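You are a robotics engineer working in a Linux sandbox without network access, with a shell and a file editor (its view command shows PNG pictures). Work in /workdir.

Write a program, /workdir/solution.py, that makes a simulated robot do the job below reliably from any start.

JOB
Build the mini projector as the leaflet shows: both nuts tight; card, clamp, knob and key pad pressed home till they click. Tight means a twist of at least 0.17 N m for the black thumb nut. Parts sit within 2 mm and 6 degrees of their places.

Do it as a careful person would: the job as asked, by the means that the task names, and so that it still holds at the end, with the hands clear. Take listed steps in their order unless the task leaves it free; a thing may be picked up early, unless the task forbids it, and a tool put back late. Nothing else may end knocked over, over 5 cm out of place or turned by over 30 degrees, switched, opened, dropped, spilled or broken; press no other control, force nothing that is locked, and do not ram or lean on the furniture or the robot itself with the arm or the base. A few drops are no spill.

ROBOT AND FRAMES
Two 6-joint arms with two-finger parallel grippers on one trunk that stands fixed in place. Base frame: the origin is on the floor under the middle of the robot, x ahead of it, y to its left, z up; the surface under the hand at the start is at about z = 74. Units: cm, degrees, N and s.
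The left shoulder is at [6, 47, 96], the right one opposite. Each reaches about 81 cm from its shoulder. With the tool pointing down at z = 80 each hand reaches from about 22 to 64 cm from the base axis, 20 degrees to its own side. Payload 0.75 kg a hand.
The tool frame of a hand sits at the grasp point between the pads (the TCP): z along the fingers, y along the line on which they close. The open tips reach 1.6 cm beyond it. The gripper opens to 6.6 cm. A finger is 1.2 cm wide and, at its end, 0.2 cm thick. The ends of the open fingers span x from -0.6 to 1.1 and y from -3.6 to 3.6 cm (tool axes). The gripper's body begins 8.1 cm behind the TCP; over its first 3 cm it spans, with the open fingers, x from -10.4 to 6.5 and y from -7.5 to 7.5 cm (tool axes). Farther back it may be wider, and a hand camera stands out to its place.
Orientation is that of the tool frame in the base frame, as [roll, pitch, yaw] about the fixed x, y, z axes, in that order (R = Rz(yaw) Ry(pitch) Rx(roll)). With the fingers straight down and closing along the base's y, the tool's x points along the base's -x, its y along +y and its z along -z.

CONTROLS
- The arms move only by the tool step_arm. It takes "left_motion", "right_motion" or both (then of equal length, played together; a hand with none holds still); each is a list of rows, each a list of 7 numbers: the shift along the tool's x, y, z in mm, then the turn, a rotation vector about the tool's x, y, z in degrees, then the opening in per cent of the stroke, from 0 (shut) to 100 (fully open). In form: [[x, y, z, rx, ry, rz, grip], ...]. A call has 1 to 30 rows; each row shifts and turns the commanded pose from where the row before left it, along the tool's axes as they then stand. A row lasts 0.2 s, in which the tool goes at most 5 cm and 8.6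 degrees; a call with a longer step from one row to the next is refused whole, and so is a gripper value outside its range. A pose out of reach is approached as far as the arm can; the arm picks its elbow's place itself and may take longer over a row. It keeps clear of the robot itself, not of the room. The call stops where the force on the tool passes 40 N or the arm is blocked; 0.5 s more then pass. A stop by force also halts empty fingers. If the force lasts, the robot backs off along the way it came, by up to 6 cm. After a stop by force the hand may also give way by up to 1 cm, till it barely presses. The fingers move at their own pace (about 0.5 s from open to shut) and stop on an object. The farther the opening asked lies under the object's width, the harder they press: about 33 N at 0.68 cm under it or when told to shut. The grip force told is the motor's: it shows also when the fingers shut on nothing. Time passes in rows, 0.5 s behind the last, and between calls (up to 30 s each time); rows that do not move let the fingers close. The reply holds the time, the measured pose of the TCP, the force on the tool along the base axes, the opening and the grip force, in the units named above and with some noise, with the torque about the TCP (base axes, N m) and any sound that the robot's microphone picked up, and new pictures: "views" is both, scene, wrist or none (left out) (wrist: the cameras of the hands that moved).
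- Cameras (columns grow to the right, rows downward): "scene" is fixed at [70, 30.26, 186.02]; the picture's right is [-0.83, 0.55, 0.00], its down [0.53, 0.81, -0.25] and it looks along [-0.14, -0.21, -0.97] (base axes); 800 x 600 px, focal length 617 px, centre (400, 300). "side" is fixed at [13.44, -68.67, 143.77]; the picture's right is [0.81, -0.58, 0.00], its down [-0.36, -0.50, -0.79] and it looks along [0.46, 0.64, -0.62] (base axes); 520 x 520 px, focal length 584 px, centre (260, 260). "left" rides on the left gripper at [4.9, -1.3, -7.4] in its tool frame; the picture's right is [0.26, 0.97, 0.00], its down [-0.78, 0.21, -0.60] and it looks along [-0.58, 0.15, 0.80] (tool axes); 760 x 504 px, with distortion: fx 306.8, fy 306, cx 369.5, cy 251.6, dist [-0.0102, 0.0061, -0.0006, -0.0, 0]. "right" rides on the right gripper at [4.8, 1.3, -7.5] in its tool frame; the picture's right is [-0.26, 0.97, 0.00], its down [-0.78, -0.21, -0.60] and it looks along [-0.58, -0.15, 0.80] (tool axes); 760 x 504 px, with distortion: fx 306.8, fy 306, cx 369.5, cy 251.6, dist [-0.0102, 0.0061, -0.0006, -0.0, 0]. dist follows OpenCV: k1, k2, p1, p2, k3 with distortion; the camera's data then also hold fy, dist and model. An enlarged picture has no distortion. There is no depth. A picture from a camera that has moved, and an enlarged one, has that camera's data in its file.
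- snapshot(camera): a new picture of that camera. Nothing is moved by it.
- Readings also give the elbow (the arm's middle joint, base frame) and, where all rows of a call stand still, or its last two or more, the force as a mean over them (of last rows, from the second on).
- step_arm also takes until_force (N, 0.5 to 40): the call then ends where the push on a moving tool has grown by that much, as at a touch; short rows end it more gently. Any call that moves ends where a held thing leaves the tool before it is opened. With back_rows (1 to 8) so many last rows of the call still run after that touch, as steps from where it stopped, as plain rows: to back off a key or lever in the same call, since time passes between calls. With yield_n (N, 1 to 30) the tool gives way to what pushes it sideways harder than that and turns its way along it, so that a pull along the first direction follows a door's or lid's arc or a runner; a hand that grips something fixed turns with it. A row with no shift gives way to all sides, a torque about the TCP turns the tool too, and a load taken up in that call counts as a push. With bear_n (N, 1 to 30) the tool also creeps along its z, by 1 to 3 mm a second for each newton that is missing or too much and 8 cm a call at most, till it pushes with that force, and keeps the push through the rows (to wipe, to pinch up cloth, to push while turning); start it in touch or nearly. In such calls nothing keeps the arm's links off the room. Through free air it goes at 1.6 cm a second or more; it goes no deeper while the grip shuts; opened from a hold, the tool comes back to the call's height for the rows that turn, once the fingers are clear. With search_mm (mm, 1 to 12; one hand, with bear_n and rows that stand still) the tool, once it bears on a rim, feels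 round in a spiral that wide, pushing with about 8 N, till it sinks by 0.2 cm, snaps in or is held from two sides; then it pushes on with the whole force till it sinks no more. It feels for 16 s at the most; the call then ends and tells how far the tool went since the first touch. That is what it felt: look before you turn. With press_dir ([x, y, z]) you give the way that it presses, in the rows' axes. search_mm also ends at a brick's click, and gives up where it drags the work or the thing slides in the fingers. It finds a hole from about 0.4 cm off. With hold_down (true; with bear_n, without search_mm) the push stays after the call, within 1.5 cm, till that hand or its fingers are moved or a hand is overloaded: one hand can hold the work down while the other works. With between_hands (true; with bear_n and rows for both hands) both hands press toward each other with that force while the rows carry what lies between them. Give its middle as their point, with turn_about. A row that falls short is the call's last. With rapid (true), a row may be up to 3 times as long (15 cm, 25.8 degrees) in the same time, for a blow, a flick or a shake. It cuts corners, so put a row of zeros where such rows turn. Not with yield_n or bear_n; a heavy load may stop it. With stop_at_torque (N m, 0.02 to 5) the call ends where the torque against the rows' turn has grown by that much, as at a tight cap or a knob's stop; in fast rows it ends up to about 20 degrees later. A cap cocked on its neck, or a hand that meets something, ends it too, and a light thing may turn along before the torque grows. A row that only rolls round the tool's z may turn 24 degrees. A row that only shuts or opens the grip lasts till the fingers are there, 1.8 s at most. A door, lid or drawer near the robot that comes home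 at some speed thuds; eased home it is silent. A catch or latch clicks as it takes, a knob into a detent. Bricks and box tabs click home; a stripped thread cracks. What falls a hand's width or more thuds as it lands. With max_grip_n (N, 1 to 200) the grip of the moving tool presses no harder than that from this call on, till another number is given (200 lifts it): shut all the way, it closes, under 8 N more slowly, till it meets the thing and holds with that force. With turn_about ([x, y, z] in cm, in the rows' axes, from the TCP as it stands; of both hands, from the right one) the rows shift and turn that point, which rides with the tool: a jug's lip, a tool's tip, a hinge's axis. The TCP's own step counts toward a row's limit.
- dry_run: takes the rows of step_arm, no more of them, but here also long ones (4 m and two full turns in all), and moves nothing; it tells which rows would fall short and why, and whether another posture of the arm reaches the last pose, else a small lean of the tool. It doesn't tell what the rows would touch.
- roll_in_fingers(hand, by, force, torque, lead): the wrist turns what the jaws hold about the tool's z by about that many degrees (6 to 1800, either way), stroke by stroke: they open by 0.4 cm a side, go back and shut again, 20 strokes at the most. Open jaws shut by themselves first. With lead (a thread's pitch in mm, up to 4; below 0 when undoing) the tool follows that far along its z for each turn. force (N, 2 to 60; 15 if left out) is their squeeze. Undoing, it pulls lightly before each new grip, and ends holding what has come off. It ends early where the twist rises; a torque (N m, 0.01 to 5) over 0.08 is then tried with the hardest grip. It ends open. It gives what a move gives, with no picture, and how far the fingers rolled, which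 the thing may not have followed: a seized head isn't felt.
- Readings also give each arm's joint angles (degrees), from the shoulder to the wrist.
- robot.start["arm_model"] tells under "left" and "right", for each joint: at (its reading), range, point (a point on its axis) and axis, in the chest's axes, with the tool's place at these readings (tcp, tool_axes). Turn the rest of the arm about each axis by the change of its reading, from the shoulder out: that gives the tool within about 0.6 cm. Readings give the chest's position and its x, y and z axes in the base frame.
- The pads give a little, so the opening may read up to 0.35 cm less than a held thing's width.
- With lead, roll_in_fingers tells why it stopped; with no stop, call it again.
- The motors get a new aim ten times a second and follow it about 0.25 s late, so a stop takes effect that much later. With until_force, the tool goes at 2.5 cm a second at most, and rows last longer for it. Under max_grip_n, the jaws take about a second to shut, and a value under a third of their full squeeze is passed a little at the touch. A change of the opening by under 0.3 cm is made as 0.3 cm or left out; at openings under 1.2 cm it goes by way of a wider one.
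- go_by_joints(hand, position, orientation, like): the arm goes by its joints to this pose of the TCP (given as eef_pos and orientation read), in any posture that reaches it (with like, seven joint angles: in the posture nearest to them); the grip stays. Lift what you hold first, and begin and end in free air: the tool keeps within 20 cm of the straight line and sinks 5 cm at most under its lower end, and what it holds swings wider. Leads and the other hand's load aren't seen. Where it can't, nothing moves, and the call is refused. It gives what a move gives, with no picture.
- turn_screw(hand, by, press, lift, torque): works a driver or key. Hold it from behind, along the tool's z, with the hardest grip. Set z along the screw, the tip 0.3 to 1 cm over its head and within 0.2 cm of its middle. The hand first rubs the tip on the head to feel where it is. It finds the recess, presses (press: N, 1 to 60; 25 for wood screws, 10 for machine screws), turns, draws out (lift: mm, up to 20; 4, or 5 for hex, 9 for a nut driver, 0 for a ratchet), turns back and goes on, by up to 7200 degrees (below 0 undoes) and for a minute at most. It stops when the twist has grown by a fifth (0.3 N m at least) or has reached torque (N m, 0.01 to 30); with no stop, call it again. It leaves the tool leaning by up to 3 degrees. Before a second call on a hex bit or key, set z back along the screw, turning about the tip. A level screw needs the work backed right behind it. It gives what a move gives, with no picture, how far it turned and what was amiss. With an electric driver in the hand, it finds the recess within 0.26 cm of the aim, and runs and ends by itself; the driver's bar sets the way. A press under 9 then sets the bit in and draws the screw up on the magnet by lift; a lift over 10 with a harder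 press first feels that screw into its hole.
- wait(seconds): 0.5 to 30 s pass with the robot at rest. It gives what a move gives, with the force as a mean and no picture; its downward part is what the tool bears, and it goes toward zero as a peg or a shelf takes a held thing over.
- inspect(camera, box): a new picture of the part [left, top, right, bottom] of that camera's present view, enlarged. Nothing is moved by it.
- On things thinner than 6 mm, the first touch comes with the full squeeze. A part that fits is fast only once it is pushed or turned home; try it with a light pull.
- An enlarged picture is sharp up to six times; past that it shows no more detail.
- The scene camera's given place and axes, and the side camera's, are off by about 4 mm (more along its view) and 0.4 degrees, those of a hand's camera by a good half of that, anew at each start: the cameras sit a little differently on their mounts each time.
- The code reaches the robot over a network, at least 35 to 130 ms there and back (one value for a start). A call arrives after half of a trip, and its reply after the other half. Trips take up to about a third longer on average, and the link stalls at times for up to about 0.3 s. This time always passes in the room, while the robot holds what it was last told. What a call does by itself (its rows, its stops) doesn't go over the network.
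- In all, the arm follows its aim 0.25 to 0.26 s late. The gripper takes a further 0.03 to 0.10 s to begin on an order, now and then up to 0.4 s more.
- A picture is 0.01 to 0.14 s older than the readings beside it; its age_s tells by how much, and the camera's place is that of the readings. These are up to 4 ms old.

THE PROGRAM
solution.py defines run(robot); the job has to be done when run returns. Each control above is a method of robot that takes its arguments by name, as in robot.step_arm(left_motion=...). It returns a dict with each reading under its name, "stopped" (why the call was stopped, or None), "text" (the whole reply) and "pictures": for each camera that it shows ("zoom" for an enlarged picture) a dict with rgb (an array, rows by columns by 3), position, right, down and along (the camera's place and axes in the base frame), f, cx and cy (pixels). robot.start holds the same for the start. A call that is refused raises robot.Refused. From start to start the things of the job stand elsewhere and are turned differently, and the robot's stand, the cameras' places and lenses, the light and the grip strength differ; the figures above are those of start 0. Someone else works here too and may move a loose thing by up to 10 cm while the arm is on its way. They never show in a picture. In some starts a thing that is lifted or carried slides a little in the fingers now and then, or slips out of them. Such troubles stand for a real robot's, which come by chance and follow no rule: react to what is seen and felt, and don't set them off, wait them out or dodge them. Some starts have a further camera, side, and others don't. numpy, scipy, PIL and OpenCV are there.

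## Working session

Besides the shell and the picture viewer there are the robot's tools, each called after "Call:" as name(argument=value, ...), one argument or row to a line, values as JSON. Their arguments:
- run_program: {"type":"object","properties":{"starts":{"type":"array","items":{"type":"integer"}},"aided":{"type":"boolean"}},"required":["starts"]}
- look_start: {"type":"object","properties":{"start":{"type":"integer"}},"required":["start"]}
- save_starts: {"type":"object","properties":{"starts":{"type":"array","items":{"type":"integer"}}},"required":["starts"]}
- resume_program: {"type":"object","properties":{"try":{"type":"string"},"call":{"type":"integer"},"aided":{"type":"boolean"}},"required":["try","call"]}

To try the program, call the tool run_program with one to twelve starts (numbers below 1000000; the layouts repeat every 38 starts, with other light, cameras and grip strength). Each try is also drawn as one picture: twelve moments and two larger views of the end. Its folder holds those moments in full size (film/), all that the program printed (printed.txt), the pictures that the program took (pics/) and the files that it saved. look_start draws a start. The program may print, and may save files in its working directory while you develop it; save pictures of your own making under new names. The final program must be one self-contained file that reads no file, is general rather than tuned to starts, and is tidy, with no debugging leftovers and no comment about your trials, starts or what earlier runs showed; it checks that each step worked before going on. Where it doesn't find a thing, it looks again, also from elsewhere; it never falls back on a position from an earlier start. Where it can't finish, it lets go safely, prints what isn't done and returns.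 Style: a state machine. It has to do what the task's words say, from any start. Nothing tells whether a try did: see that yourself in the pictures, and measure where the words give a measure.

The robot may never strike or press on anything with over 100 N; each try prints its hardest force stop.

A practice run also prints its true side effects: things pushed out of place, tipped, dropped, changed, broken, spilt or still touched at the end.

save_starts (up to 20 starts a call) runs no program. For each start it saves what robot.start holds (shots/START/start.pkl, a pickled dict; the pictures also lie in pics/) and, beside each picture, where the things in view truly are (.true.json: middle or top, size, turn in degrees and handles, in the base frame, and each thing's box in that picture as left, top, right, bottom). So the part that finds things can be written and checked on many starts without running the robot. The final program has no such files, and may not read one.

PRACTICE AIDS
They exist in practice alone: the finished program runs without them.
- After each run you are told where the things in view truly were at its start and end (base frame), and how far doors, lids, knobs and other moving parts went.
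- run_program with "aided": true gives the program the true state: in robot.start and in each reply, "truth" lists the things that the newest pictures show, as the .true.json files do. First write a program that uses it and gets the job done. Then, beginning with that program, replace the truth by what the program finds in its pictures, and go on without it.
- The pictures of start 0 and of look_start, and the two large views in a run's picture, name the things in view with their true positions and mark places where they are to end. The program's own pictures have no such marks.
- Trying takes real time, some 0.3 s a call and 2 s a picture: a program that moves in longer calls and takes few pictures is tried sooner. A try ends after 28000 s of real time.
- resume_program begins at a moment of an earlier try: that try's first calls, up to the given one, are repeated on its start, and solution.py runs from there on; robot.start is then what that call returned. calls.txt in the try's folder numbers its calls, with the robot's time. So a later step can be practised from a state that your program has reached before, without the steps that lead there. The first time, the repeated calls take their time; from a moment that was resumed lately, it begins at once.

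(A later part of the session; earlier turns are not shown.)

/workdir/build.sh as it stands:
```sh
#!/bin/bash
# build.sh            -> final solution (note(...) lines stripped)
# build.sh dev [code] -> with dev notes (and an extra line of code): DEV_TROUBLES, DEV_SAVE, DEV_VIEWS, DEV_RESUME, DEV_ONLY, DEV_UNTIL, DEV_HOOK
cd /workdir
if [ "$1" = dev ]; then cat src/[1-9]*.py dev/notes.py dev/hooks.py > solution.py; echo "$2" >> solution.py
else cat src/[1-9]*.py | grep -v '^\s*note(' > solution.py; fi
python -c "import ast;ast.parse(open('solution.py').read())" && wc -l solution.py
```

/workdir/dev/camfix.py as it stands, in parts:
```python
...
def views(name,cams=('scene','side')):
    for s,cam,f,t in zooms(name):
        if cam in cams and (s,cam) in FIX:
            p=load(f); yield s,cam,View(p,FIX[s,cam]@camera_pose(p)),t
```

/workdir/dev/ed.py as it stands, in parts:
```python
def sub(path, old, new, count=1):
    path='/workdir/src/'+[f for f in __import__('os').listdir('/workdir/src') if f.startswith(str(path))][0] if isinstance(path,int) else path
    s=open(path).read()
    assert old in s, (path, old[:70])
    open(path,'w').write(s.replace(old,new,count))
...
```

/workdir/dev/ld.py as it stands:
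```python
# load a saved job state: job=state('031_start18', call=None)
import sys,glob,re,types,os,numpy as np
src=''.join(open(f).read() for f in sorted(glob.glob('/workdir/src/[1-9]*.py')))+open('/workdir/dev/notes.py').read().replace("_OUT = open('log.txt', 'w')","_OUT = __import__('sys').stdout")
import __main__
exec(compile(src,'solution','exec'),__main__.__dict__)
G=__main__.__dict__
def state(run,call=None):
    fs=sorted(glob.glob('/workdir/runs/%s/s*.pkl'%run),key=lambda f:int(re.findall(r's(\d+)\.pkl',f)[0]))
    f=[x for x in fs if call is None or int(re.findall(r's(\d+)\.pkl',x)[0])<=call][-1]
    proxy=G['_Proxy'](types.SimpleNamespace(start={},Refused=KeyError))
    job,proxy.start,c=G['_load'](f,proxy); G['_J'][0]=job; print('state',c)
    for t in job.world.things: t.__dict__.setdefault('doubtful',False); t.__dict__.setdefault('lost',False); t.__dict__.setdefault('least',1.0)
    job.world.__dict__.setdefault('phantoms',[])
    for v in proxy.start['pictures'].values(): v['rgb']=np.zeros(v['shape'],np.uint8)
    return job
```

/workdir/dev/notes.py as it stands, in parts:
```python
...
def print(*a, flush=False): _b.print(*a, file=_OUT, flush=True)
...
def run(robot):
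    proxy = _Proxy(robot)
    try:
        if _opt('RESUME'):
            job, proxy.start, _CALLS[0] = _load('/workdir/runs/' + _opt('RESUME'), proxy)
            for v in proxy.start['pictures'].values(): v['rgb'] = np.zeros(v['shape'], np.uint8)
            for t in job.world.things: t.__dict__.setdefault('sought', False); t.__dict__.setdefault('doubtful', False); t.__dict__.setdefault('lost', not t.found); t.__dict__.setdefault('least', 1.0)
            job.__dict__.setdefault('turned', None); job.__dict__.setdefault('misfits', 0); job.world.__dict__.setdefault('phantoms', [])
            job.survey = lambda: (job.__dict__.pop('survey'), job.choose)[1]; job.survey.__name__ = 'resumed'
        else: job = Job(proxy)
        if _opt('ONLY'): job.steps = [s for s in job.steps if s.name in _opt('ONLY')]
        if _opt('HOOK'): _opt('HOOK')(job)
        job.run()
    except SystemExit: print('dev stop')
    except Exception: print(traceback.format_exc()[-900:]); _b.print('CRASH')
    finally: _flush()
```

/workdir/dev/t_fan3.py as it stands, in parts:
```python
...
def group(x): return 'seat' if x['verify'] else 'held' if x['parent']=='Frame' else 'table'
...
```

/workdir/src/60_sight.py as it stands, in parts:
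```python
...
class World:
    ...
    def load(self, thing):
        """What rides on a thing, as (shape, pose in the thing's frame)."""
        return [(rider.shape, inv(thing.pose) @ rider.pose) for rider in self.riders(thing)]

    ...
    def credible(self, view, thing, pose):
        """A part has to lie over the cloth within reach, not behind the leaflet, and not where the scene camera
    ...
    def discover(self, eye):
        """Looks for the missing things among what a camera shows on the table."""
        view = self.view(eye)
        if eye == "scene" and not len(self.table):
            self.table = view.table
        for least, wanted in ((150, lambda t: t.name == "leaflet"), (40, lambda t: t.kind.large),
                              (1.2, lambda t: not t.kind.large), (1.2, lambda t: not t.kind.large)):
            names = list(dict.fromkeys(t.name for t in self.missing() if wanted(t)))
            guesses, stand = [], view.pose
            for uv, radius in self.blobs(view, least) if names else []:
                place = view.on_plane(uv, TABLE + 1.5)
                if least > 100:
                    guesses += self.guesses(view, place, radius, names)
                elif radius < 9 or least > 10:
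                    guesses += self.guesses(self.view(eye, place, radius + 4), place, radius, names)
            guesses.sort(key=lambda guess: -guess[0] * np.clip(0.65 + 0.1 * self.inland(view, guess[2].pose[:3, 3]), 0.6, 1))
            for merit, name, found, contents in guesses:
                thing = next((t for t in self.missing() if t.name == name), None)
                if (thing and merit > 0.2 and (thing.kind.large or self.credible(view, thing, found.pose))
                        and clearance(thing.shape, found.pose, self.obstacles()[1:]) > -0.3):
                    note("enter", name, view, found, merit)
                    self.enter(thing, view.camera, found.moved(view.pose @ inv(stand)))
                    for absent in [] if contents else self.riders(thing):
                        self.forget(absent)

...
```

```bash
cd /workdir; for r in 050_start214 042_start100 042_start94; do echo == $r; grep -B9 -A8 "out of reach" runs/$r/log.txt | cut -c1-170 | head -24; done; sed -n '/^def inverse/,/^def /p;/^def strain/,/^def /p' src/10_geom.py; grep -n "def strain" -A14 src/*.py | head -30
```

```text
== 050_start214
   turns chassis [0.66 0.26]
GRASP t=175 cpu=44 c87
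   servo [-0.7 -0.1 -3.1]
   see #27 chassis 0.68 d=[-0.4 -0.1 0.1] [0.0 0.1 0.1] err [-3 -2 1]
   servo [0.0 0.6 -0.7] [-0.2 1.7 -2.0] [-0.2 2.3 -1.2] [0.3 3.8 0.0] [0.3 3.4 0.1]
   grip 1.08 of 0.81 f=32.8
LIFT t=188 cpu=44 c95
   see #28 chassis 0.36 d=[6.7 5.2 -4.2] [-13.1 0.2 -1.5] err [4 -2 -2]
CARRY t=194 cpu=45 c98
carry: a pose is out of reach
RECOVER t=194 cpu=45 c98
CHOOSE t=197 cpu=45 c100
   plan chassis left w0.8 lean27->(44,8)27
CARRY t=199 cpu=45 c101
   see #29 chassis 0.38 d=[0.2 -0.1 0.8] [-0.1 0.0 0.0] err [4 -2 -2]
SET_DOWN t=201 cpu=45 c104
   servo [5.0 -3.6 11.4] [4.8 -3.0 5.5] [4.7 -2.9 -0.3]
RELEASE t=205 cpu=45 c107
== 042_start100
   see #23 chassis 0.65 d=[0.1 -0.8 -0.1] [-0.2 0.2 0.1] err [-4 -4 0]
GRASP t=169 cpu=38 c88
   servo [-0.9 -1.0 -4.0]
   see #24 chassis 0.65 d=[-0.5 -0.3 -0.3] [-0.2 0.2 0.1] err [-4 -3 -0]
   servo [-0.2 -0.9 1.2] [-1.6 1.6 -2.3] [-1.3 1.6 -2.2] [0.2 3.2 -0.6] [1.3 2.7 -1.1]
   grip 1.06 of 0.81 f=33.5
LIFT t=182 cpu=39 c96
   see #25 chassis 0.56 d=[2.1 4.8 -1.5] [-13.6 0.3 -1.0] err [-2 -3 0]
CARRY t=188 cpu=39 c99
carry: a pose is out of reach
RECOVER t=188 cpu=39 c99
CHOOSE t=191 cpu=39 c101
   plan chassis left w0.8 lean27->(44,8)27
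CARRY t=192 cpu=39 c102
   see #26 chassis 0.63 d=[-0.0 -0.2 1.0] [-0.1 -0.0 -0.1] err [-3 -3 0]
SET_DOWN t=194 cpu=39 c105
   servo [3.7 -2.6 10.2] [4.8 -3.2 3.3] [3.0 -1.5 -2.1]
RELEASE t=199 cpu=39 c108
== 042_start94
   see #166 cover 0.63 d=[0.2 0.1 -0.2] [0.1 -0.3 0.4] err [-1 4 0]
GRASP t=702 cpu=89 c459
   servo [-4.2 0.6 -6.5]
   see #167 cover 0.66 d=[0.3 0.0 -0.5] [0.2 -0.1 -0.1] err [-1 4 -0]
   servo [-0.5 0.5 -1.3] [-0.4 -0.3 -0.3]
   grip 1.57 of 1.28 f=33.2
LIFT t=709 cpu=89 c464
   see #168 cover 0.41 d=[0.6 6.1 -1.1] [12.1 -0.5 -0.2] err [-1 4 -1]
CARRY t=711 cpu=90 c466
carry: a pose is out of reach
RECOVER t=711 cpu=90 c466
CHOOSE t=714 cpu=90 c468
   plan cover right w1.3 lean27->(68,-40)25
CARRY t=716 cpu=90 c469
   see #169 cover 0.44 d=[0.0 0.2 0.8] [0.1 -0.1 0.0] err [-1 5 -1]
SET_DOWN t=717 cpu=90 c472
   servo [1.3 -0.7 2.8] [1.2 -0.7 2.7] [0.4 -0.7 -2.2]
RELEASE t=722 cpu=90 c475
def inverse(hand, T):
    """Joint angles for tool poses (... x 4 x 4), elbow up and wrist bent down; NaN out of reach."""
    s = MIRROR[hand]
    w = T[..., :3, 3] - HAND_LENGTH * T[..., :3, 2] - SHOULDER[hand]
    level, span = np.hypot(w[..., 0], w[..., 1]), np.linalg.norm(w, axis=-1)
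    span = np.where((span < UPPER_ARM + FOREARM) & (level > 4), span, np.nan)
    bearing, crank = np.arctan2(w[..., 1], w[..., 0]), math.atan2(ELBOW_AHEAD, ELBOW_UP)
    elbow = np.arccos((span ** 2 - UPPER_ARM ** 2 - FOREARM ** 2) / (2 * UPPER_ARM * FOREARM)) + crank
    lift = np.arccos((span ** 2 + UPPER_ARM ** 2 - FOREARM ** 2) / (2 * UPPER_ARM * span))
    shoulder = math.pi / 2 - np.arctan2(w[..., 2], level) - lift - crank
    cb, sb, cp, sp = np.cos(bearing), np.sin(bearing), np.sin(shoulder + elbow), -np.cos(shoulder + elbow)
    along = np.einsum("...i,...ij->...j", np.stack([cb * cp, sb * cp, -sp], -1), T[..., :3, :3])
    x, y, z = T[..., 0, 2], T[..., 1, 2], T[..., 2, 2]
    twist = np.arctan2(cb * y - sb * x, -(cb * x + sb * y) * sp - cp * z)
    pitch, roll = np.arccos(np.clip(along[..., 2], -1, 1)), np.arctan2(along[..., 1], -along[..., 0])
    return np.stack([s * bearing, shoulder, elbow, s * twist, pitch, s * roll], -1) / DEG


def strain(hand, T):
def strain(hand, T):
    """How awkward tool poses are for an arm: about 0 when at ease, infinite where it cannot go."""
    q = inverse(hand, T)
    allowed = ((q > JOINT_LOW) & (q < JOINT_HIGH)).all(-1)
    stretch, twist, roll = (np.maximum(v, 0) for v in (66 - q[..., 2], abs(q[..., 3]) - 40, abs(q[..., 5]) - 130))
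    lean = np.arccos(np.clip(-T[..., 2, 2], -1, 1)) / DEG
    return np.where(allowed, (stretch / 24) ** 3 + (twist / 50) ** 2 + (roll / 50) ** 2 + (lean / 35) ** 2
                    + np.maximum(q[..., 1] - 65, 0) / 2, np.inf)


def gravity_torques(hand, q):
src/10_geom.py:160:def strain(hand, T):
src/10_geom.py-161-    """How awkward tool poses are for an arm: about 0 when at ease, infinite where it cannot go."""
src/10_geom.py-162-    q = inverse(hand, T)
src/10_geom.py-163-    allowed = ((q > JOINT_LOW) & (q < JOINT_HIGH)).all(-1)
src/10_geom.py-164-    stretch, twist, roll = (np.maximum(v, 0) for v in (66 - q[..., 2], abs(q[..., 3]) - 40, abs(q[..., 5]) - 130))
src/10_geom.py-165-    lean = np.arccos(np.clip(-T[..., 2, 2], -1, 1)) / DEG
src/10_geom.py-166-    return np.where(allowed, (stretch / 24) ** 3 + (twist / 50) ** 2 + (roll / 50) ** 2 + (lean / 35) ** 2
src/10_geom.py-167-                    + np.maximum(q[..., 1] - 65, 0) / 2, np.inf)
src/10_geom.py-168-
src/10_geom.py-169-
src/10_geom.py-170-def gravity_torques(hand, q):
src/10_geom.py-171-    """Torque (N m) that the arm's own weight puts on each joint."""
src/10_geom.py-172-    frames, axes = link_frames(hand, q), jacobian(hand, q)[3:].T
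src/10_geom.py-173-    torques = np.zeros(6)
src/10_geom.py-174-    for link, mass, centre in LINK_MASSES:
```

```bash
cd /workdir; export OMP_NUM_THREADS=1 OPENBLAS_NUM_THREADS=1; sed -i "s/job.world.__dict__.setdefault('phantoms', \[\])/job.__dict__.setdefault('swept', 0); [(t.__dict__.setdefault('phantoms', []), t.__dict__.setdefault('hunts', 0)) for t in job.world.things]/" dev/notes.py; sed -i "s/    job.world.__dict__.setdefault('phantoms',\[\])/    for t in job.world.things: t.__dict__.setdefault('phantoms',[]); t.__dict__.setdefault('hunts',0)/" dev/ld.py; ./build.sh dev "DEV_TROUBLES=20; DEV_SAVE=1; DEV_VIEWS=1; DEV_UNTIL='speaker'"; cat dev/hooks.py | head -50
```

```text
3123 solution.py

def drop_hook(names, patience=7, share=1.0):
    def hook(job):
        rng = np.random.default_rng(int(job.robot.start['left_eef_pos'][0] * 100)); S = dict(armed=False, done=set(), since=0, left=len(job.steps))
        play0, carry0, choose0 = Arm.play, Job.carry, Job.choose
        def play(arm, rows, **o):
            if S['armed']:
                S['armed'] = False; rows = rows[:30]; k = int(rng.integers(0, max(1, len(rows) - 1)))
                rows = [list(r) for r in rows[:k + 2]]
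                for r in rows[k:]: r[6] = min(100, r[6] + 45)
                play0(arm, rows); print('   DROPPED %s row %d at %s' % (job.thing.name, k, _f(job.thing.centre, 0)))
                arm.aim, arm.adrift = forward(arm.hand, arm.joints.read), True
                job.world.forget(job.thing); arm.grip = min(6.6, arm.grip + 2.5)
                raise Trouble('the held thing left the tool (test)')
            return play0(arm, rows, **o)
        def carry(j):
            if j.step and j.thing.name in names and len(j.steps) not in S['done']:
                S['done'].add(len(j.steps)); S['armed'] = rng.random() < share
            return carry0(j)
        def choose(j):
            if S['left'] != len(j.steps): S['left'], S['since'] = len(j.steps), j.troubles
            if j.steps and j.troubles - S['since'] > patience and not j.holding:
                name = j.steps.pop(0).name; print('GAVE UP ' + name); j.turned = None
                if name == 'board': j.steps = [s for s in j.steps if s.name != 'card']
                if name == 'cover': j.steps = []
                lost = [t for t in j.world.things if t.name == name and not t.seated]
                t = min(lost, key=lambda t: t.known); t.seated, t.doubtful, t.sought = True, False, False
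                S['left'], S['since'] = len(j.steps), j.troubles
            return choose0(j)
        Arm.play, Job.carry, Job.choose = play, carry, choose
    return hook
SMALL = ('board', 'speaker', 'card', 'funnel', 'lamp', 'orange plate', 'white plate', 'blue plate', 'fan', 'mirror', 'lens', 'clamp', 'nut', 'keypad', 'knob')
def reverify(job):
    job.steps.insert(0, job.step); job.thing.seated = False
    job.survey = lambda: (job.__dict__.pop('survey'), job.verify)[1]; job.survey.__name__ = 'resumed'
```

Call:
run_program(
  starts=[148,141],
  aided=true,
)

```text
start 148: the program ran to its end; ended at 389 s after 187 calls; force stops 0; side effects: none; picture: runs/058_start148/film.png
truly, at the start (base frame, cm): projector chassis middle [48.6, 5.5, 77.5], turned 24.0 degrees; finned lamp block middle [57.6, 45.5, 76.2], turned 114.0 degrees; reflector funnel middle [56.1, 36.5, 76.2], turned -39.0 degrees; grooved lens plate middle [45.3, 35.3, 76.8], turned -105.0 degrees; orange heat filter middle [43.3, 27.5, 76.8], turned -105.0 degrees; blue picture panel middle [46.4, 39.1, 76.8], turned -105.0 degrees; grooved lens plate middle [42.2, 23.7, 76.8], turned -105.0 degrees; green framed mirror middle [44.3, 31.4, 76.8], turned -105.0 degrees; cooling fan middle [31.2, 41.2, 76.0], turned -69.0 degrees; green main board middle [32.1, 11.8, 75.0], turned 77.0 degrees; speaker middle [29.0, 29.0, 75.1], turned -158.0 degrees; projector lens middle [47.2, -10.3, 75.8], turned -163.0 degrees; white projector cover middle [45.6, -34.4, 77.4], turned 93.0 degrees; red driver card middle [28.0, 19.9, 75.8], turned -92.0 degrees; yellow lens clamp middle [30.3, -0.4, 74.6], turned 57.0 degrees; black thumb nut middle [36.0, -44.7, 74.6],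 turned 177.0 degrees
truly, at the end (base frame, cm): projector chassis middle [35.1, 4.4, 77.5], turned -90.0 degrees; finned lamp block middle [57.6, 45.5, 76.2], turned 114.0 degrees; reflector funnel middle [56.1, 36.5, 76.2], turned -39.0 degrees; grooved lens plate middle [45.3, 35.3, 76.8], turned -105.0 degrees; orange heat filter middle [43.3, 27.5, 76.8], turned -105.0 degrees; blue picture panel middle [46.4, 39.1, 76.8], turned -105.0 degrees; grooved lens plate middle [42.2, 23.7, 76.8], turned -105.0 degrees; green framed mirror middle [44.3, 31.4, 76.8], turned -105.0 degrees; cooling fan middle [31.2, 41.2, 76.0], turned -69.0 degrees; green main board middle [31.6, 7.3, 76.3], turned -90.0 degrees; speaker middle [29.0, 29.0, 75.1], turned -158.0 degrees; projector lens middle [47.2, -10.3, 75.8], turned -163.0 degrees; white projector cover middle [45.6, -34.4, 77.4], turned 93.0 degrees; red driver card middle [28.0, 19.9, 75.8], turned -92.0 degrees; yellow lens clamp middle [31.8, -16.1, 74.6], turned 31.0 degrees; black thumb nut middle [36.0, -44.7, 74.6], turned 177.0 degrees

start 141: the program ran to its end; ended at 191 s after 103 calls; force stops 0; side effects: none; picture: runs/058_start141/film.png
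truly, at the start (base frame, cm): projector chassis middle [26.1, 10.9, 77.5], turned -106.0 degrees; finned lamp block middle [47.3, 8.8, 76.2], turned -169.0 degrees; reflector funnel middle [53.3, 24.4, 76.2], turned -179.0 degrees; grooved lens plate middle [42.2, 38.9, 76.8], turned -88.0 degrees; orange heat filter middle [42.5, 30.9, 76.8], turned -88.0 degrees; blue picture panel middle [42.1, 42.9, 76.8], turned -88.0 degrees; grooved lens plate middle [42.6, 26.9, 76.8], turned -88.0 degrees; green framed mirror middle [42.3, 34.9, 76.8], turned -88.0 degrees; cooling fan middle [35.1, 52.8, 76.0], turned -132.0 degrees; green main board middle [41.0, -4.4, 75.0], turned 74.0 degrees; speaker middle [24.3, 29.4, 75.1], turned 76.0 degrees; projector lens middle [32.7, -16.0, 75.8], turned 77.0 degrees; white projector cover middle [40.6, -29.8, 77.4], turned 90.0 degrees; red driver card middle [31.0, 32.4, 75.8], turned -117.0 degrees; yellow lens clamp middle [39.8, 13.7, 74.6], turned 152.0 degrees; black thumb nut middle [18.5, -25.3, 74.6], turned 138.0 degrees
truly, at the end (base frame, cm): projector chassis middle [34.1, 1.9, 77.5], turned 0.0 degrees; finned lamp block middle [47.3, 8.8, 76.2], turned -169.0 degrees; reflector funnel middle [53.3, 24.4, 76.2], turned -179.0 degrees; grooved lens plate middle [42.2, 38.9, 76.8], turned -88.0 degrees; orange heat filter middle [42.5, 30.9, 76.8], turned -88.0 degrees; blue picture panel middle [42.1, 42.9, 76.8], turned -88.0 degrees; grooved lens plate middle [42.6, 26.9, 76.8], turned -88.0 degrees; green framed mirror middle [42.3, 34.9, 76.8], turned -88.0 degrees; cooling fan middle [35.1, 52.8, 76.0], turned -132.0 degrees; green main board middle [31.2, -1.6, 76.3], turned 1.0 degrees; speaker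 middle [24.3, 29.4, 75.1], turned 76.0 degrees; projector lens middle [32.7, -16.0, 75.8], turned 77.0 degrees; white projector cover middle [40.6, -29.8, 77.4], turned 90.0 degrees; red driver card middle [31.0, 32.4, 75.8], turned -117.0 degrees; yellow lens clamp middle [39.8, 13.7, 74.6], turned 152.0 degrees; black thumb nut middle [18.5, -25.3, 74.6], turned 138.0 degrees
```

```bash
cd /workdir; grep -E "^[A-Z_]+ t=|enter|^[a-z_]+: |RIVALS|plan" runs/058_start148/log.txt | cut -c1-130 | head -70; grep -E "^[A-Z_]+ t=|enter|^[a-z_]+: " runs/058_start141/log.txt | head -32 | tail -16
```

```text
SURVEY t=0 cpu=0 c0
   enter leaflet 0.31 [64.8 3.6] 2
   enter chassis 0.65 [50.2 5.6] 24
   enter cover 0.64 [47.1 -34.3] 93
   enter rack 0.62 [45.4 29.5] -105
   enter clamp 0.69 [30.1 1.7] 57
   enter cradle 0.68 [42.4 -15.7] 90
   enter stand 0.60 [29.8 20.8] 87
   enter funnel 0.57 [57.7 37.0] -40
   enter board 0.52 [33.7 12.4] 77
   enter nut 0.52 [37.0 -8.6] 1
   enter speaker 0.47 [30.9 30.3] 22
   enter fan 0.31 [33.3 43.0] 111
   enter keypad 0.23 [61.1 48.2] 23
   enter lens 0.40 [49.1 -9.4] -163
SWEEP t=6 cpu=19 c20
   enter knob 0.47 [29.1 -34.7] -2
   enter nut 0.46 [35.9 -44.4] 6
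   enter lamp 0.36 [58.3 45.5] -67
CHOOSE t=173 cpu=43 c91
EXAMINE t=173 cpu=43 c91
   RIVALS #9 lens r0:0.55 r0:0.21 [46.9 -9.8 75.5] | tilt 6 true 0 [47.2, -10.3, 75.8]
   RIVALS #10 lens r0:0.48 r0:0.21 [46.9 -9.8 75.3] | tilt 178 true 0 [47.2, -10.3, 75.8]
CHOOSE t=201 cpu=55 c97
   plan board left w2.0 lean0->(56,28)0
APPROACH t=218 cpu=57 c99
GRASP t=226 cpu=58 c103
LIFT t=233 cpu=58 c108
CARRY t=236 cpu=58 c109
SET_DOWN t=240 cpu=59 c114
RELEASE t=247 cpu=59 c117
CHOOSE t=250 cpu=59 c119
   plan clamp right w4.8 lean0->(31,-14)0
APPROACH t=257 cpu=60 c120
GRASP t=267 cpu=60 c124
LIFT t=274 cpu=61 c129
CARRY t=276 cpu=61 c130
SET_DOWN t=278 cpu=61 c133
RELEASE t=284 cpu=61 c136
CHOOSE t=287 cpu=61 c138
   plan chassis left w0.8 lean25->(36,4)25
APPROACH t=296 cpu=61 c140
GRASP t=306 cpu=63 c145
LIFT t=317 cpu=63 c150
CARRY t=319 cpu=63 c152
SET_DOWN t=331 cpu=64 c156
RELEASE t=336 cpu=64 c159
CHOOSE t=340 cpu=64 c161
   plan board left w2.0 lean0->(32,7)0
APPROACH t=340 cpu=64 c161
GRASP t=343 cpu=65 c164
LIFT t=350 cpu=66 c169
CARRY t=353 cpu=66 c170
INSERT t=364 cpu=66 c173
RELEASE t=375 cpu=67 c180
VERIFY t=379 cpu=67 c183
CHOOSE t=388 cpu=69 c187
   enter nut 0.37 [18.8 -25.0] -2
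   enter lens 0.43 [33.0 -15.8] 76
CHOOSE t=6 cpu=17 c20
EXAMINE t=6 cpu=17 c20
CALIBRATE t=6 cpu=17 c20
CHOOSE t=36 cpu=18 c26
EXAMINE t=36 cpu=18 c26
CHOOSE t=51 cpu=29 c30
APPROACH t=51 cpu=31 c30
GRASP t=62 cpu=32 c33
LIFT t=69 cpu=32 c38
CARRY t=71 cpu=32 c39
SET_DOWN t=78 cpu=33 c43
RELEASE t=83 cpu=33 c46
CHOOSE t=87 cpu=33 c48
CALIBRATE t=96 cpu=34 c50
```

```bash
cd /workdir; export OMP_NUM_THREADS=1 OPENBLAS_NUM_THREADS=1; cat > dev/entries.py <<'E'
# survey entries against truth: merit of right and wrong identifications
import glob,re,pickle,numpy as np,sys,collections
TN=dict(chassis='chassis', lamp='lamp', funnel='funnel', fan='fan', board='board', speaker='speaker', lens='projector lens', cover='cover', card='card', clamp='clamp')
rows=[]
for d in sorted(glob.glob('/workdir/runs/0[4-9]*_start*')):
    if int(d.split('/')[-1][:3])<int(sys.argv[1]): continue
    try: truth=pickle.load(open(d+'/views.pkl','rb'))[0]['truth']; L=open(d+'/log.txt').read().split('\n')
    except Exception as e: continue
    if not L[0].startswith('SURVEY'): continue
    E=[];st='S'
    for l in L:
        if l.startswith('CHOOSE'): break
        if l.startswith('SWEEP'): st='W'
        m=re.match(r'   enter (\w+) ([\d.]+) \[([\d.-]+) ([\d.-]+)\]',l)
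        if m: E.append((m.group(1),float(m.group(2)),np.array([float(m.group(3)),float(m.group(4))]),st))
    T={n:np.array(t['centre'][:2]) for n,k in TN.items() for t in truth if k in t['name']}
    off=np.median([p-T[n] for n,_,p,s in E if n in T and s=='S'],0)
    for n,m,p,s in E:
        p=p-off*(s=='S')
        if n in T: bad=np.linalg.norm(p-T[n])>3.5
        elif n in('keypad','knob','nut'): bad=any(np.linalg.norm(p-q)<3.3 for q in T.values())
        else: continue
        rows.append((d.split('/')[-1],n,m,bad,s,p.round(0)))
print(len({r[0] for r in rows}),'runs')
print('wrong:',[(r[0],r[1],r[2],r[4],r[5].tolist()) for r in rows if r[3]])
for n in sorted({r[1] for r in rows}):
    m=np.array([r[2] for r in rows if r[1]==n and not r[3]]); print(n,len(m),np.percentile(m,[0,5,25,50]).round(2),(m<0.3).sum())
E
python dev/entries.py 40
```

```text
73 runs
wrong: [('040_start76', 'lamp', 0.52, 'S', [39.0, 46.0]), ('040_start77', 'lamp', 0.51, 'S', [60.0, 48.0]), ('040_start78', 'lamp', 0.34, 'S', [69.0, 46.0]), ('040_start79', 'lamp', 0.38, 'S', [30.0, 39.0]), ('040_start80', 'lamp', 0.67, 'S', [47.0, 18.0]), ('040_start80', 'fan', 0.35, 'S', [18.0, 2.0]), ('040_start81', 'lamp', 0.59, 'S', [40.0, 29.0]), ('040_start82', 'lamp', 0.52, 'S', [51.0, 30.0]), ('040_start83', 'lamp', 0.33, 'S', [35.0, 15.0]), ('040_start84', 'lamp', 0.51, 'S', [31.0, 51.0]), ('040_start85', 'lamp', 0.37, 'S', [41.0, 27.0]), ('040_start86', 'lamp', 0.48, 'S', [53.0, 45.0]), ('040_start87', 'lamp', 0.68, 'S', [34.0, 39.0]), ('042_start100', 'lamp', 0.56, 'S', [35.0, 38.0]), ('042_start89', 'lamp', 0.58, 'S', [40.0, 33.0]), ('042_start90', 'lamp', 0.57, 'S', [44.0, 30.0]), ('042_start91', 'lamp', 0.73, 'S', [67.0, 29.0]), ('042_start92', 'lamp', 0.54, 'S', [55.0, 8.0]), ('042_start93', 'lamp',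 0.39, 'S', [39.0, 21.0]), ('042_start94', 'lamp', 0.54, 'S', [69.0, 20.0]), ('042_start95', 'lamp', 0.51, 'S', [53.0, 16.0]), ('042_start96', 'lamp', 0.43, 'S', [28.0, 37.0]), ('042_start97', 'lamp', 0.44, 'S', [38.0, 54.0]), ('042_start98', 'lamp', 0.61, 'S', [27.0, 34.0]), ('042_start99', 'lamp', 0.68, 'S', [51.0, 22.0]), ('044_start101', 'lamp', 0.72, 'S', [37.0, 40.0]), ('044_start102', 'lamp', 0.46, 'S', [53.0, 34.0]), ('044_start103', 'lamp', 0.51, 'S', [47.0, 9.0]), ('044_start104', 'lamp', 0.55, 'S', [51.0, 15.0]), ('044_start105', 'lamp', 0.49, 'S', [35.0, 25.0]), ('044_start106', 'lamp', 0.65, 'S', [52.0, 14.0]), ('044_start107', 'lamp', 0.4, 'S', [30.0, 44.0]), ('044_start108', 'lamp', 0.36, 'S', [39.0, 51.0]), ('044_start109', 'lamp', 0.63, 'S', [36.0, 44.0]), ('044_start110', 'lamp', 0.4, 'S', [58.0, 46.0]), ('044_start111', 'lamp', 0.52, 'S', [68.0, 18.0]), ('044_start112', 'lamp', 0.4, 'S', [27.0, -0.0]), ('046_start115', 'lamp', 0.53, 'S', [60.0, 48.0]), ('046_start77', 'lamp', 0.51, 'S', [60.0, 48.0]), ('048_start115', 'lamp', 0.53, 'S', [60.0, 48.0]), ('048_start39', 'lamp', 0.54, 'S', [60.0, 48.0]), ('048_start47', 'lamp', 0.47, 'S', [41.0, 27.0]), ('048_start53', 'lamp', 0.66, 'S', [67.0, 29.0]), ('050_start213', 'lamp', 0.65, 'S', [51.0, 22.0]), ('050_start214', 'lamp', 0.5, 'S', [34.0, 38.0]), ('050_start215', 'lamp', 0.53, 'S', [36.0, 40.0]), ('050_start216', 'lamp', 0.64, 'S', [53.0, 34.0]), ('050_start217', 'lamp', 0.52, 'S', [47.0, 9.0]), ('050_start218', 'lamp', 0.68, 'S', [51.0, 15.0]), ('050_start219', 'lamp', 0.47, 'S', [35.0, 25.0]), ('050_start220', 'lamp', 0.55, 'S', [52.0, 14.0]), ('050_start221', 'lamp', 0.4, 'S', [30.0, 44.0]), ('050_start222', 'lamp', 0.5, 'S', [39.0, 51.0]), ('050_start223', 'lamp', 0.52, 'S', [37.0, 44.0]), ('050_start224',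 'lamp', 0.61, 'S', [58.0, 45.0]), ('053_start220', 'lamp', 0.47, 'S', [52.0, 14.0]), ('053_start224', 'lamp', 0.59, 'S', [57.0, 45.0]), ('054_start225', 'lamp', 0.5, 'S', [68.0, 17.0]), ('054_start226', 'lamp', 0.64, 'S', [27.0, -0.0]), ('054_start227', 'lamp', 0.47, 'S', [26.0, 52.0]), ('054_start228', 'lamp', 0.46, 'S', [39.0, 46.0]), ('054_start229', 'lamp', 0.48, 'S', [59.0, 48.0]), ('054_start230', 'lamp', 0.49, 'S', [69.0, 46.0]), ('054_start231', 'lamp', 0.58, 'S', [30.0, 39.0]), ('054_start232', 'lamp', 0.72, 'S', [47.0, 18.0]), ('054_start233', 'lamp', 0.54, 'S', [40.0, 29.0]), ('054_start234', 'lamp', 0.54, 'S', [51.0, 30.0]), ('054_start235', 'lamp', 0.46, 'S', [35.0, 16.0]), ('054_start236', 'lamp', 0.42, 'S', [31.0, 50.0]), ('056_start237', 'lamp', 0.67, 'S', [41.0, 27.0]), ('056_start238', 'lamp', 0.61, 'S', [52.0, 45.0]), ('058_start141', 'lamp', 0.55, 'S', [47.0, 9.0]), ('058_start148', 'lamp', 0.36, 'W', [58.0, 46.0])]
board 73 [0.37 0.48 0.53 0.56] 0
chassis 73 [0.51 0.56 0.61 0.62] 0
clamp 73 [0.3  0.49 0.56 0.59] 0
cover 73 [0.54 0.55 0.6  0.62] 0
fan 72 [0.28 0.32 0.35 0.38] 1
funnel 73 [0.38 0.43 0.48 0.54] 0
keypad 73 [0.23 0.52 0.58 0.62] 1
knob 73 [0.3  0.37 0.44 0.47] 0
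lamp 1 [0.34 0.34 0.34 0.34] 0
lens 71 [0.26 0.3  0.38 0.41] 3
nut 146 [0.3  0.38 0.43 0.47] 0
speaker 73 [0.39 0.41 0.43 0.45] 0
numpy/_core/fromnumeric.py:3860: RuntimeWarning: Mean of empty slice.
  return _methods._mean(a, axis=axis, dtype=dtype,
numpy/_core/_methods.py:144: RuntimeWarning: invalid value encountered in scalar divide
  ret = ret.dtype.type(ret / rcount)
```

```bash
cd /workdir/dev; python - <<'E'
from ed import *
sub(60,'''                if (thing and merit > 0.2 and (thing.kind.large or self.credible(view, thing, found.pose))
''','''                if (thing and (merit > 0.2 if thing.kind.large else merit > 0.27 and self.credible(view, thing, found.pose))
''')
E
cd ..; grep -n '"leaflet"' src/30_parts.py; grep -h "enter" runs/05[0-8]*/log.txt runs/04[0-8]*/log.txt | awk '$3<0.3{print $2,$3}' | sort | uniq -c
```

```text
267:    "leaflet": Kind(leaflet(), spacing=0.4),
      3 card 0.21
      1 card 0.22
      1 card 0.23
      1 card 0.24
      1 card 0.26
      1 fan 0.28
      1 keypad 0.23
      1 leaflet 0.28
      1 leaflet 0.29
      1 lens 0.26
      2 lens 0.29
```

Call:
save_starts(
  starts=[300,301,302,303,304,305,306,307,308,309,310,311,312,313,314,315,316,317,318,319],
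)

```text
shots/300: start.pkl, pics/000_scene.true.json, pics/000_right.true.json, pics/000_left.true.json, pics/000_side.true.json
shots/301: start.pkl, pics/000_scene.true.json, pics/000_right.true.json, pics/000_left.true.json, pics/000_side.true.json
shots/302: start.pkl, pics/000_scene.true.json, pics/000_right.true.json, pics/000_left.true.json, pics/000_side.true.json
shots/303: start.pkl, pics/000_scene.true.json, pics/000_right.true.json, pics/000_left.true.json, pics/000_side.true.json
shots/304: start.pkl, pics/000_scene.true.json, pics/000_right.true.json, pics/000_left.true.json, pics/000_side.true.json
shots/305: start.pkl, pics/000_scene.true.json, pics/000_right.true.json, pics/000_left.true.json, pics/000_side.true.json
shots/306: start.pkl, pics/000_scene.true.json, pics/000_right.true.json, pics/000_left.true.json, pics/000_side.true.json
shots/307: start.pkl, pics/000_scene.true.json, pics/000_right.true.json, pics/000_left.true.json, pics/000_side.true.json
shots/308: start.pkl, pics/000_scene.true.json, pics/000_right.true.json, pics/000_left.true.json, pics/000_side.true.json
shots/309: start.pkl, pics/000_scene.true.json, pics/000_right.true.json, pics/000_left.true.json, pics/000_side.true.json
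shots/310: start.pkl, pics/000_scene.true.json, pics/000_right.true.json, pics/000_left.true.json, pics/000_side.true.json
shots/311: start.pkl, pics/000_scene.true.json, pics/000_right.true.json, pics/000_left.true.json, pics/000_side.true.json
shots/312: start.pkl, pics/000_scene.true.json, pics/000_right.true.json, pics/000_left.true.json, pics/000_side.true.json
shots/313: start.pkl, pics/000_scene.true.json, pics/000_right.true.json, pics/000_left.true.json, pics/000_side.true.json
shots/314: start.pkl, pics/000_scene.true.json, pics/000_right.true.json, pics/000_left.true.json, pics/000_side.true.json
shots/315: start.pkl, pics/000_scene.true.json, pics/000_right.true.json, pics/000_left.true.json, pics/000_side.true.json
shots/316: start.pkl, pics/000_scene.true.json, pics/000_right.true.json, pics/000_left.true.json, pics/000_side.true.json
shots/317: start.pkl, pics/000_scene.true.json, pics/000_right.true.json, pics/000_left.true.json, pics/000_side.true.json
shots/318: start.pkl, pics/000_scene.true.json, pics/000_right.true.json, pics/000_left.true.json, pics/000_side.true.json
shots/319: start.pkl, pics/000_scene.true.json, pics/000_right.true.json, pics/000_left.true.json, pics/000_side.true.json
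```

Call:
save_starts(
  starts=[320,321,322,323,324,325,326,327,328,329,330,331,332,333,334,335,336,337,338,339],
)

```text
shots/320: start.pkl, pics/000_scene.true.json, pics/000_right.true.json, pics/000_left.true.json, pics/000_side.true.json
shots/321: start.pkl, pics/000_scene.true.json, pics/000_right.true.json, pics/000_left.true.json, pics/000_side.true.json
shots/322: start.pkl, pics/000_scene.true.json, pics/000_right.true.json, pics/000_left.true.json, pics/000_side.true.json
shots/323: start.pkl, pics/000_scene.true.json, pics/000_right.true.json, pics/000_left.true.json, pics/000_side.true.json
shots/324: start.pkl, pics/000_scene.true.json, pics/000_right.true.json, pics/000_left.true.json, pics/000_side.true.json
shots/325: start.pkl, pics/000_scene.true.json, pics/000_right.true.json, pics/000_left.true.json, pics/000_side.true.json
shots/326: start.pkl, pics/000_scene.true.json, pics/000_right.true.json, pics/000_left.true.json, pics/000_side.true.json
shots/327: start.pkl, pics/000_scene.true.json, pics/000_right.true.json, pics/000_left.true.json, pics/000_side.true.json
shots/328: start.pkl, pics/000_scene.true.json, pics/000_right.true.json, pics/000_left.true.json, pics/000_side.true.json
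shots/329: start.pkl, pics/000_scene.true.json, pics/000_right.true.json, pics/000_left.true.json, pics/000_side.true.json
shots/330: start.pkl, pics/000_scene.true.json, pics/000_right.true.json, pics/000_left.true.json, pics/000_side.true.json
shots/331: start.pkl, pics/000_scene.true.json, pics/000_right.true.json, pics/000_left.true.json, pics/000_side.true.json
shots/332: start.pkl, pics/000_scene.true.json, pics/000_right.true.json, pics/000_left.true.json, pics/000_side.true.json
shots/333: start.pkl, pics/000_scene.true.json, pics/000_right.true.json, pics/000_left.true.json, pics/000_side.true.json
shots/334: start.pkl, pics/000_scene.true.json, pics/000_right.true.json, pics/000_left.true.json, pics/000_side.true.json
shots/335: start.pkl, pics/000_scene.true.json, pics/000_right.true.json, pics/000_left.true.json, pics/000_side.true.json
shots/336: start.pkl, pics/000_scene.true.json, pics/000_right.true.json, pics/000_left.true.json, pics/000_side.true.json
shots/337: start.pkl, pics/000_scene.true.json, pics/000_right.true.json, pics/000_left.true.json, pics/000_side.true.json
shots/338: start.pkl, pics/000_scene.true.json, pics/000_right.true.json, pics/000_left.true.json, pics/000_side.true.json
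shots/339: start.pkl, pics/000_scene.true.json, pics/000_right.true.json, pics/000_left.true.json, pics/000_side.true.json
```

Call:
save_starts(
  starts=[340,341,342,343,344,345,346,347,348,349,350,351,352,353,354,355,356,357,358,359],
)

```text
shots/340: start.pkl, pics/000_scene.true.json, pics/000_right.true.json, pics/000_left.true.json, pics/000_side.true.json
shots/341: start.pkl, pics/000_scene.true.json, pics/000_right.true.json, pics/000_left.true.json, pics/000_side.true.json
shots/342: start.pkl, pics/000_scene.true.json, pics/000_right.true.json, pics/000_left.true.json, pics/000_side.true.json
shots/343: start.pkl, pics/000_scene.true.json, pics/000_right.true.json, pics/000_left.true.json, pics/000_side.true.json
shots/344: start.pkl, pics/000_scene.true.json, pics/000_right.true.json, pics/000_left.true.json, pics/000_side.true.json
shots/345: start.pkl, pics/000_scene.true.json, pics/000_right.true.json, pics/000_left.true.json, pics/000_side.true.json
shots/346: start.pkl, pics/000_scene.true.json, pics/000_right.true.json, pics/000_left.true.json, pics/000_side.true.json
shots/347: start.pkl, pics/000_scene.true.json, pics/000_right.true.json, pics/000_left.true.json, pics/000_side.true.json
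shots/348: start.pkl, pics/000_scene.true.json, pics/000_right.true.json, pics/000_left.true.json, pics/000_side.true.json
shots/349: start.pkl, pics/000_scene.true.json, pics/000_right.true.json, pics/000_left.true.json, pics/000_side.true.json
shots/350: start.pkl, pics/000_scene.true.json, pics/000_right.true.json, pics/000_left.true.json, pics/000_side.true.json
shots/351: start.pkl, pics/000_scene.true.json, pics/000_right.true.json, pics/000_left.true.json, pics/000_side.true.json
shots/352: start.pkl, pics/000_scene.true.json, pics/000_right.true.json, pics/000_left.true.json, pics/000_side.true.json
shots/353: start.pkl, pics/000_scene.true.json, pics/000_right.true.json, pics/000_left.true.json, pics/000_side.true.json
shots/354: start.pkl, pics/000_scene.true.json, pics/000_right.true.json, pics/000_left.true.json, pics/000_side.true.json
shots/355: start.pkl, pics/000_scene.true.json, pics/000_right.true.json, pics/000_left.true.json, pics/000_side.true.json
shots/356: start.pkl, pics/000_scene.true.json, pics/000_right.true.json, pics/000_left.true.json, pics/000_side.true.json
shots/357: start.pkl, pics/000_scene.true.json, pics/000_right.true.json, pics/000_left.true.json, pics/000_side.true.json
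shots/358: start.pkl, pics/000_scene.true.json, pics/000_right.true.json, pics/000_left.true.json, pics/000_side.true.json
shots/359: start.pkl, pics/000_scene.true.json, pics/000_right.true.json, pics/000_left.true.json, pics/000_side.true.json
```

Call:
save_starts(
  starts=[360,361,362,363,364,365,366,367,368,369,370,371,372,373,374,375,376,377,378,379],
)

```text
shots/360: start.pkl, pics/000_scene.true.json, pics/000_right.true.json, pics/000_left.true.json, pics/000_side.true.json
shots/361: start.pkl, pics/000_scene.true.json, pics/000_right.true.json, pics/000_left.true.json, pics/000_side.true.json
shots/362: start.pkl, pics/000_scene.true.json, pics/000_right.true.json, pics/000_left.true.json, pics/000_side.true.json
shots/363: start.pkl, pics/000_scene.true.json, pics/000_right.true.json, pics/000_left.true.json, pics/000_side.true.json
shots/364: start.pkl, pics/000_scene.true.json, pics/000_right.true.json, pics/000_left.true.json, pics/000_side.true.json
shots/365: start.pkl, pics/000_scene.true.json, pics/000_right.true.json, pics/000_left.true.json, pics/000_side.true.json
shots/366: start.pkl, pics/000_scene.true.json, pics/000_right.true.json, pics/000_left.true.json, pics/000_side.true.json
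shots/367: start.pkl, pics/000_scene.true.json, pics/000_right.true.json, pics/000_left.true.json, pics/000_side.true.json
shots/368: start.pkl, pics/000_scene.true.json, pics/000_right.true.json, pics/000_left.true.json, pics/000_side.true.json
shots/369: start.pkl, pics/000_scene.true.json, pics/000_right.true.json, pics/000_left.true.json, pics/000_side.true.json
shots/370: start.pkl, pics/000_scene.true.json, pics/000_right.true.json, pics/000_left.true.json, pics/000_side.true.json
shots/371: start.pkl, pics/000_scene.true.json, pics/000_right.true.json, pics/000_left.true.json, pics/000_side.true.json
shots/372: start.pkl, pics/000_scene.true.json, pics/000_right.true.json, pics/000_left.true.json, pics/000_side.true.json
shots/373: start.pkl, pics/000_scene.true.json, pics/000_right.true.json, pics/000_left.true.json, pics/000_side.true.json
shots/374: start.pkl, pics/000_scene.true.json, pics/000_right.true.json, pics/000_left.true.json, pics/000_side.true.json
shots/375: start.pkl, pics/000_scene.true.json, pics/000_right.true.json, pics/000_left.true.json, pics/000_side.true.json
shots/376: start.pkl, pics/000_scene.true.json, pics/000_right.true.json, pics/000_left.true.json, pics/000_side.true.json
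shots/377: start.pkl, pics/000_scene.true.json, pics/000_right.true.json, pics/000_left.true.json, pics/000_side.true.json
shots/378: start.pkl, pics/000_scene.true.json, pics/000_right.true.json, pics/000_left.true.json, pics/000_side.true.json
shots/379: start.pkl, pics/000_scene.true.json, pics/000_right.true.json, pics/000_left.true.json, pics/000_side.true.json
```

Call:
save_starts(
  starts=[380,381,382,383,384,385,386,387,388,389,390,391,392,393,394,395,396,397,398,399],
)

```text
shots/380: start.pkl, pics/000_scene.true.json, pics/000_right.true.json, pics/000_left.true.json, pics/000_side.true.json
shots/381: start.pkl, pics/000_scene.true.json, pics/000_right.true.json, pics/000_left.true.json, pics/000_side.true.json
shots/382: start.pkl, pics/000_scene.true.json, pics/000_right.true.json, pics/000_left.true.json, pics/000_side.true.json
shots/383: start.pkl, pics/000_scene.true.json, pics/000_right.true.json, pics/000_left.true.json, pics/000_side.true.json
shots/384: start.pkl, pics/000_scene.true.json, pics/000_right.true.json, pics/000_left.true.json, pics/000_side.true.json
shots/385: start.pkl, pics/000_scene.true.json, pics/000_right.true.json, pics/000_left.true.json, pics/000_side.true.json
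shots/386: start.pkl, pics/000_scene.true.json, pics/000_right.true.json, pics/000_left.true.json, pics/000_side.true.json
shots/387: start.pkl, pics/000_scene.true.json, pics/000_right.true.json, pics/000_left.true.json, pics/000_side.true.json
shots/388: start.pkl, pics/000_scene.true.json, pics/000_right.true.json, pics/000_left.true.json, pics/000_side.true.json
shots/389: start.pkl, pics/000_scene.true.json, pics/000_right.true.json, pics/000_left.true.json, pics/000_side.true.json
shots/390: start.pkl, pics/000_scene.true.json, pics/000_right.true.json, pics/000_left.true.json, pics/000_side.true.json
shots/391: start.pkl, pics/000_scene.true.json, pics/000_right.true.json, pics/000_left.true.json, pics/000_side.true.json
shots/392: start.pkl, pics/000_scene.true.json, pics/000_right.true.json, pics/000_left.true.json, pics/000_side.true.json
shots/393: start.pkl, pics/000_scene.true.json, pics/000_right.true.json, pics/000_left.true.json, pics/000_side.true.json
shots/394: start.pkl, pics/000_scene.true.json, pics/000_right.true.json, pics/000_left.true.json, pics/000_side.true.json
shots/395: start.pkl, pics/000_scene.true.json, pics/000_right.true.json, pics/000_left.true.json, pics/000_side.true.json
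shots/396: start.pkl, pics/000_scene.true.json, pics/000_right.true.json, pics/000_left.true.json, pics/000_side.true.json
shots/397: start.pkl, pics/000_scene.true.json, pics/000_right.true.json, pics/000_left.true.json, pics/000_side.true.json
shots/398: start.pkl, pics/000_scene.true.json, pics/000_right.true.json, pics/000_left.true.json, pics/000_side.true.json
shots/399: start.pkl, pics/000_scene.true.json, pics/000_right.true.json, pics/000_left.true.json, pics/000_side.true.json
```

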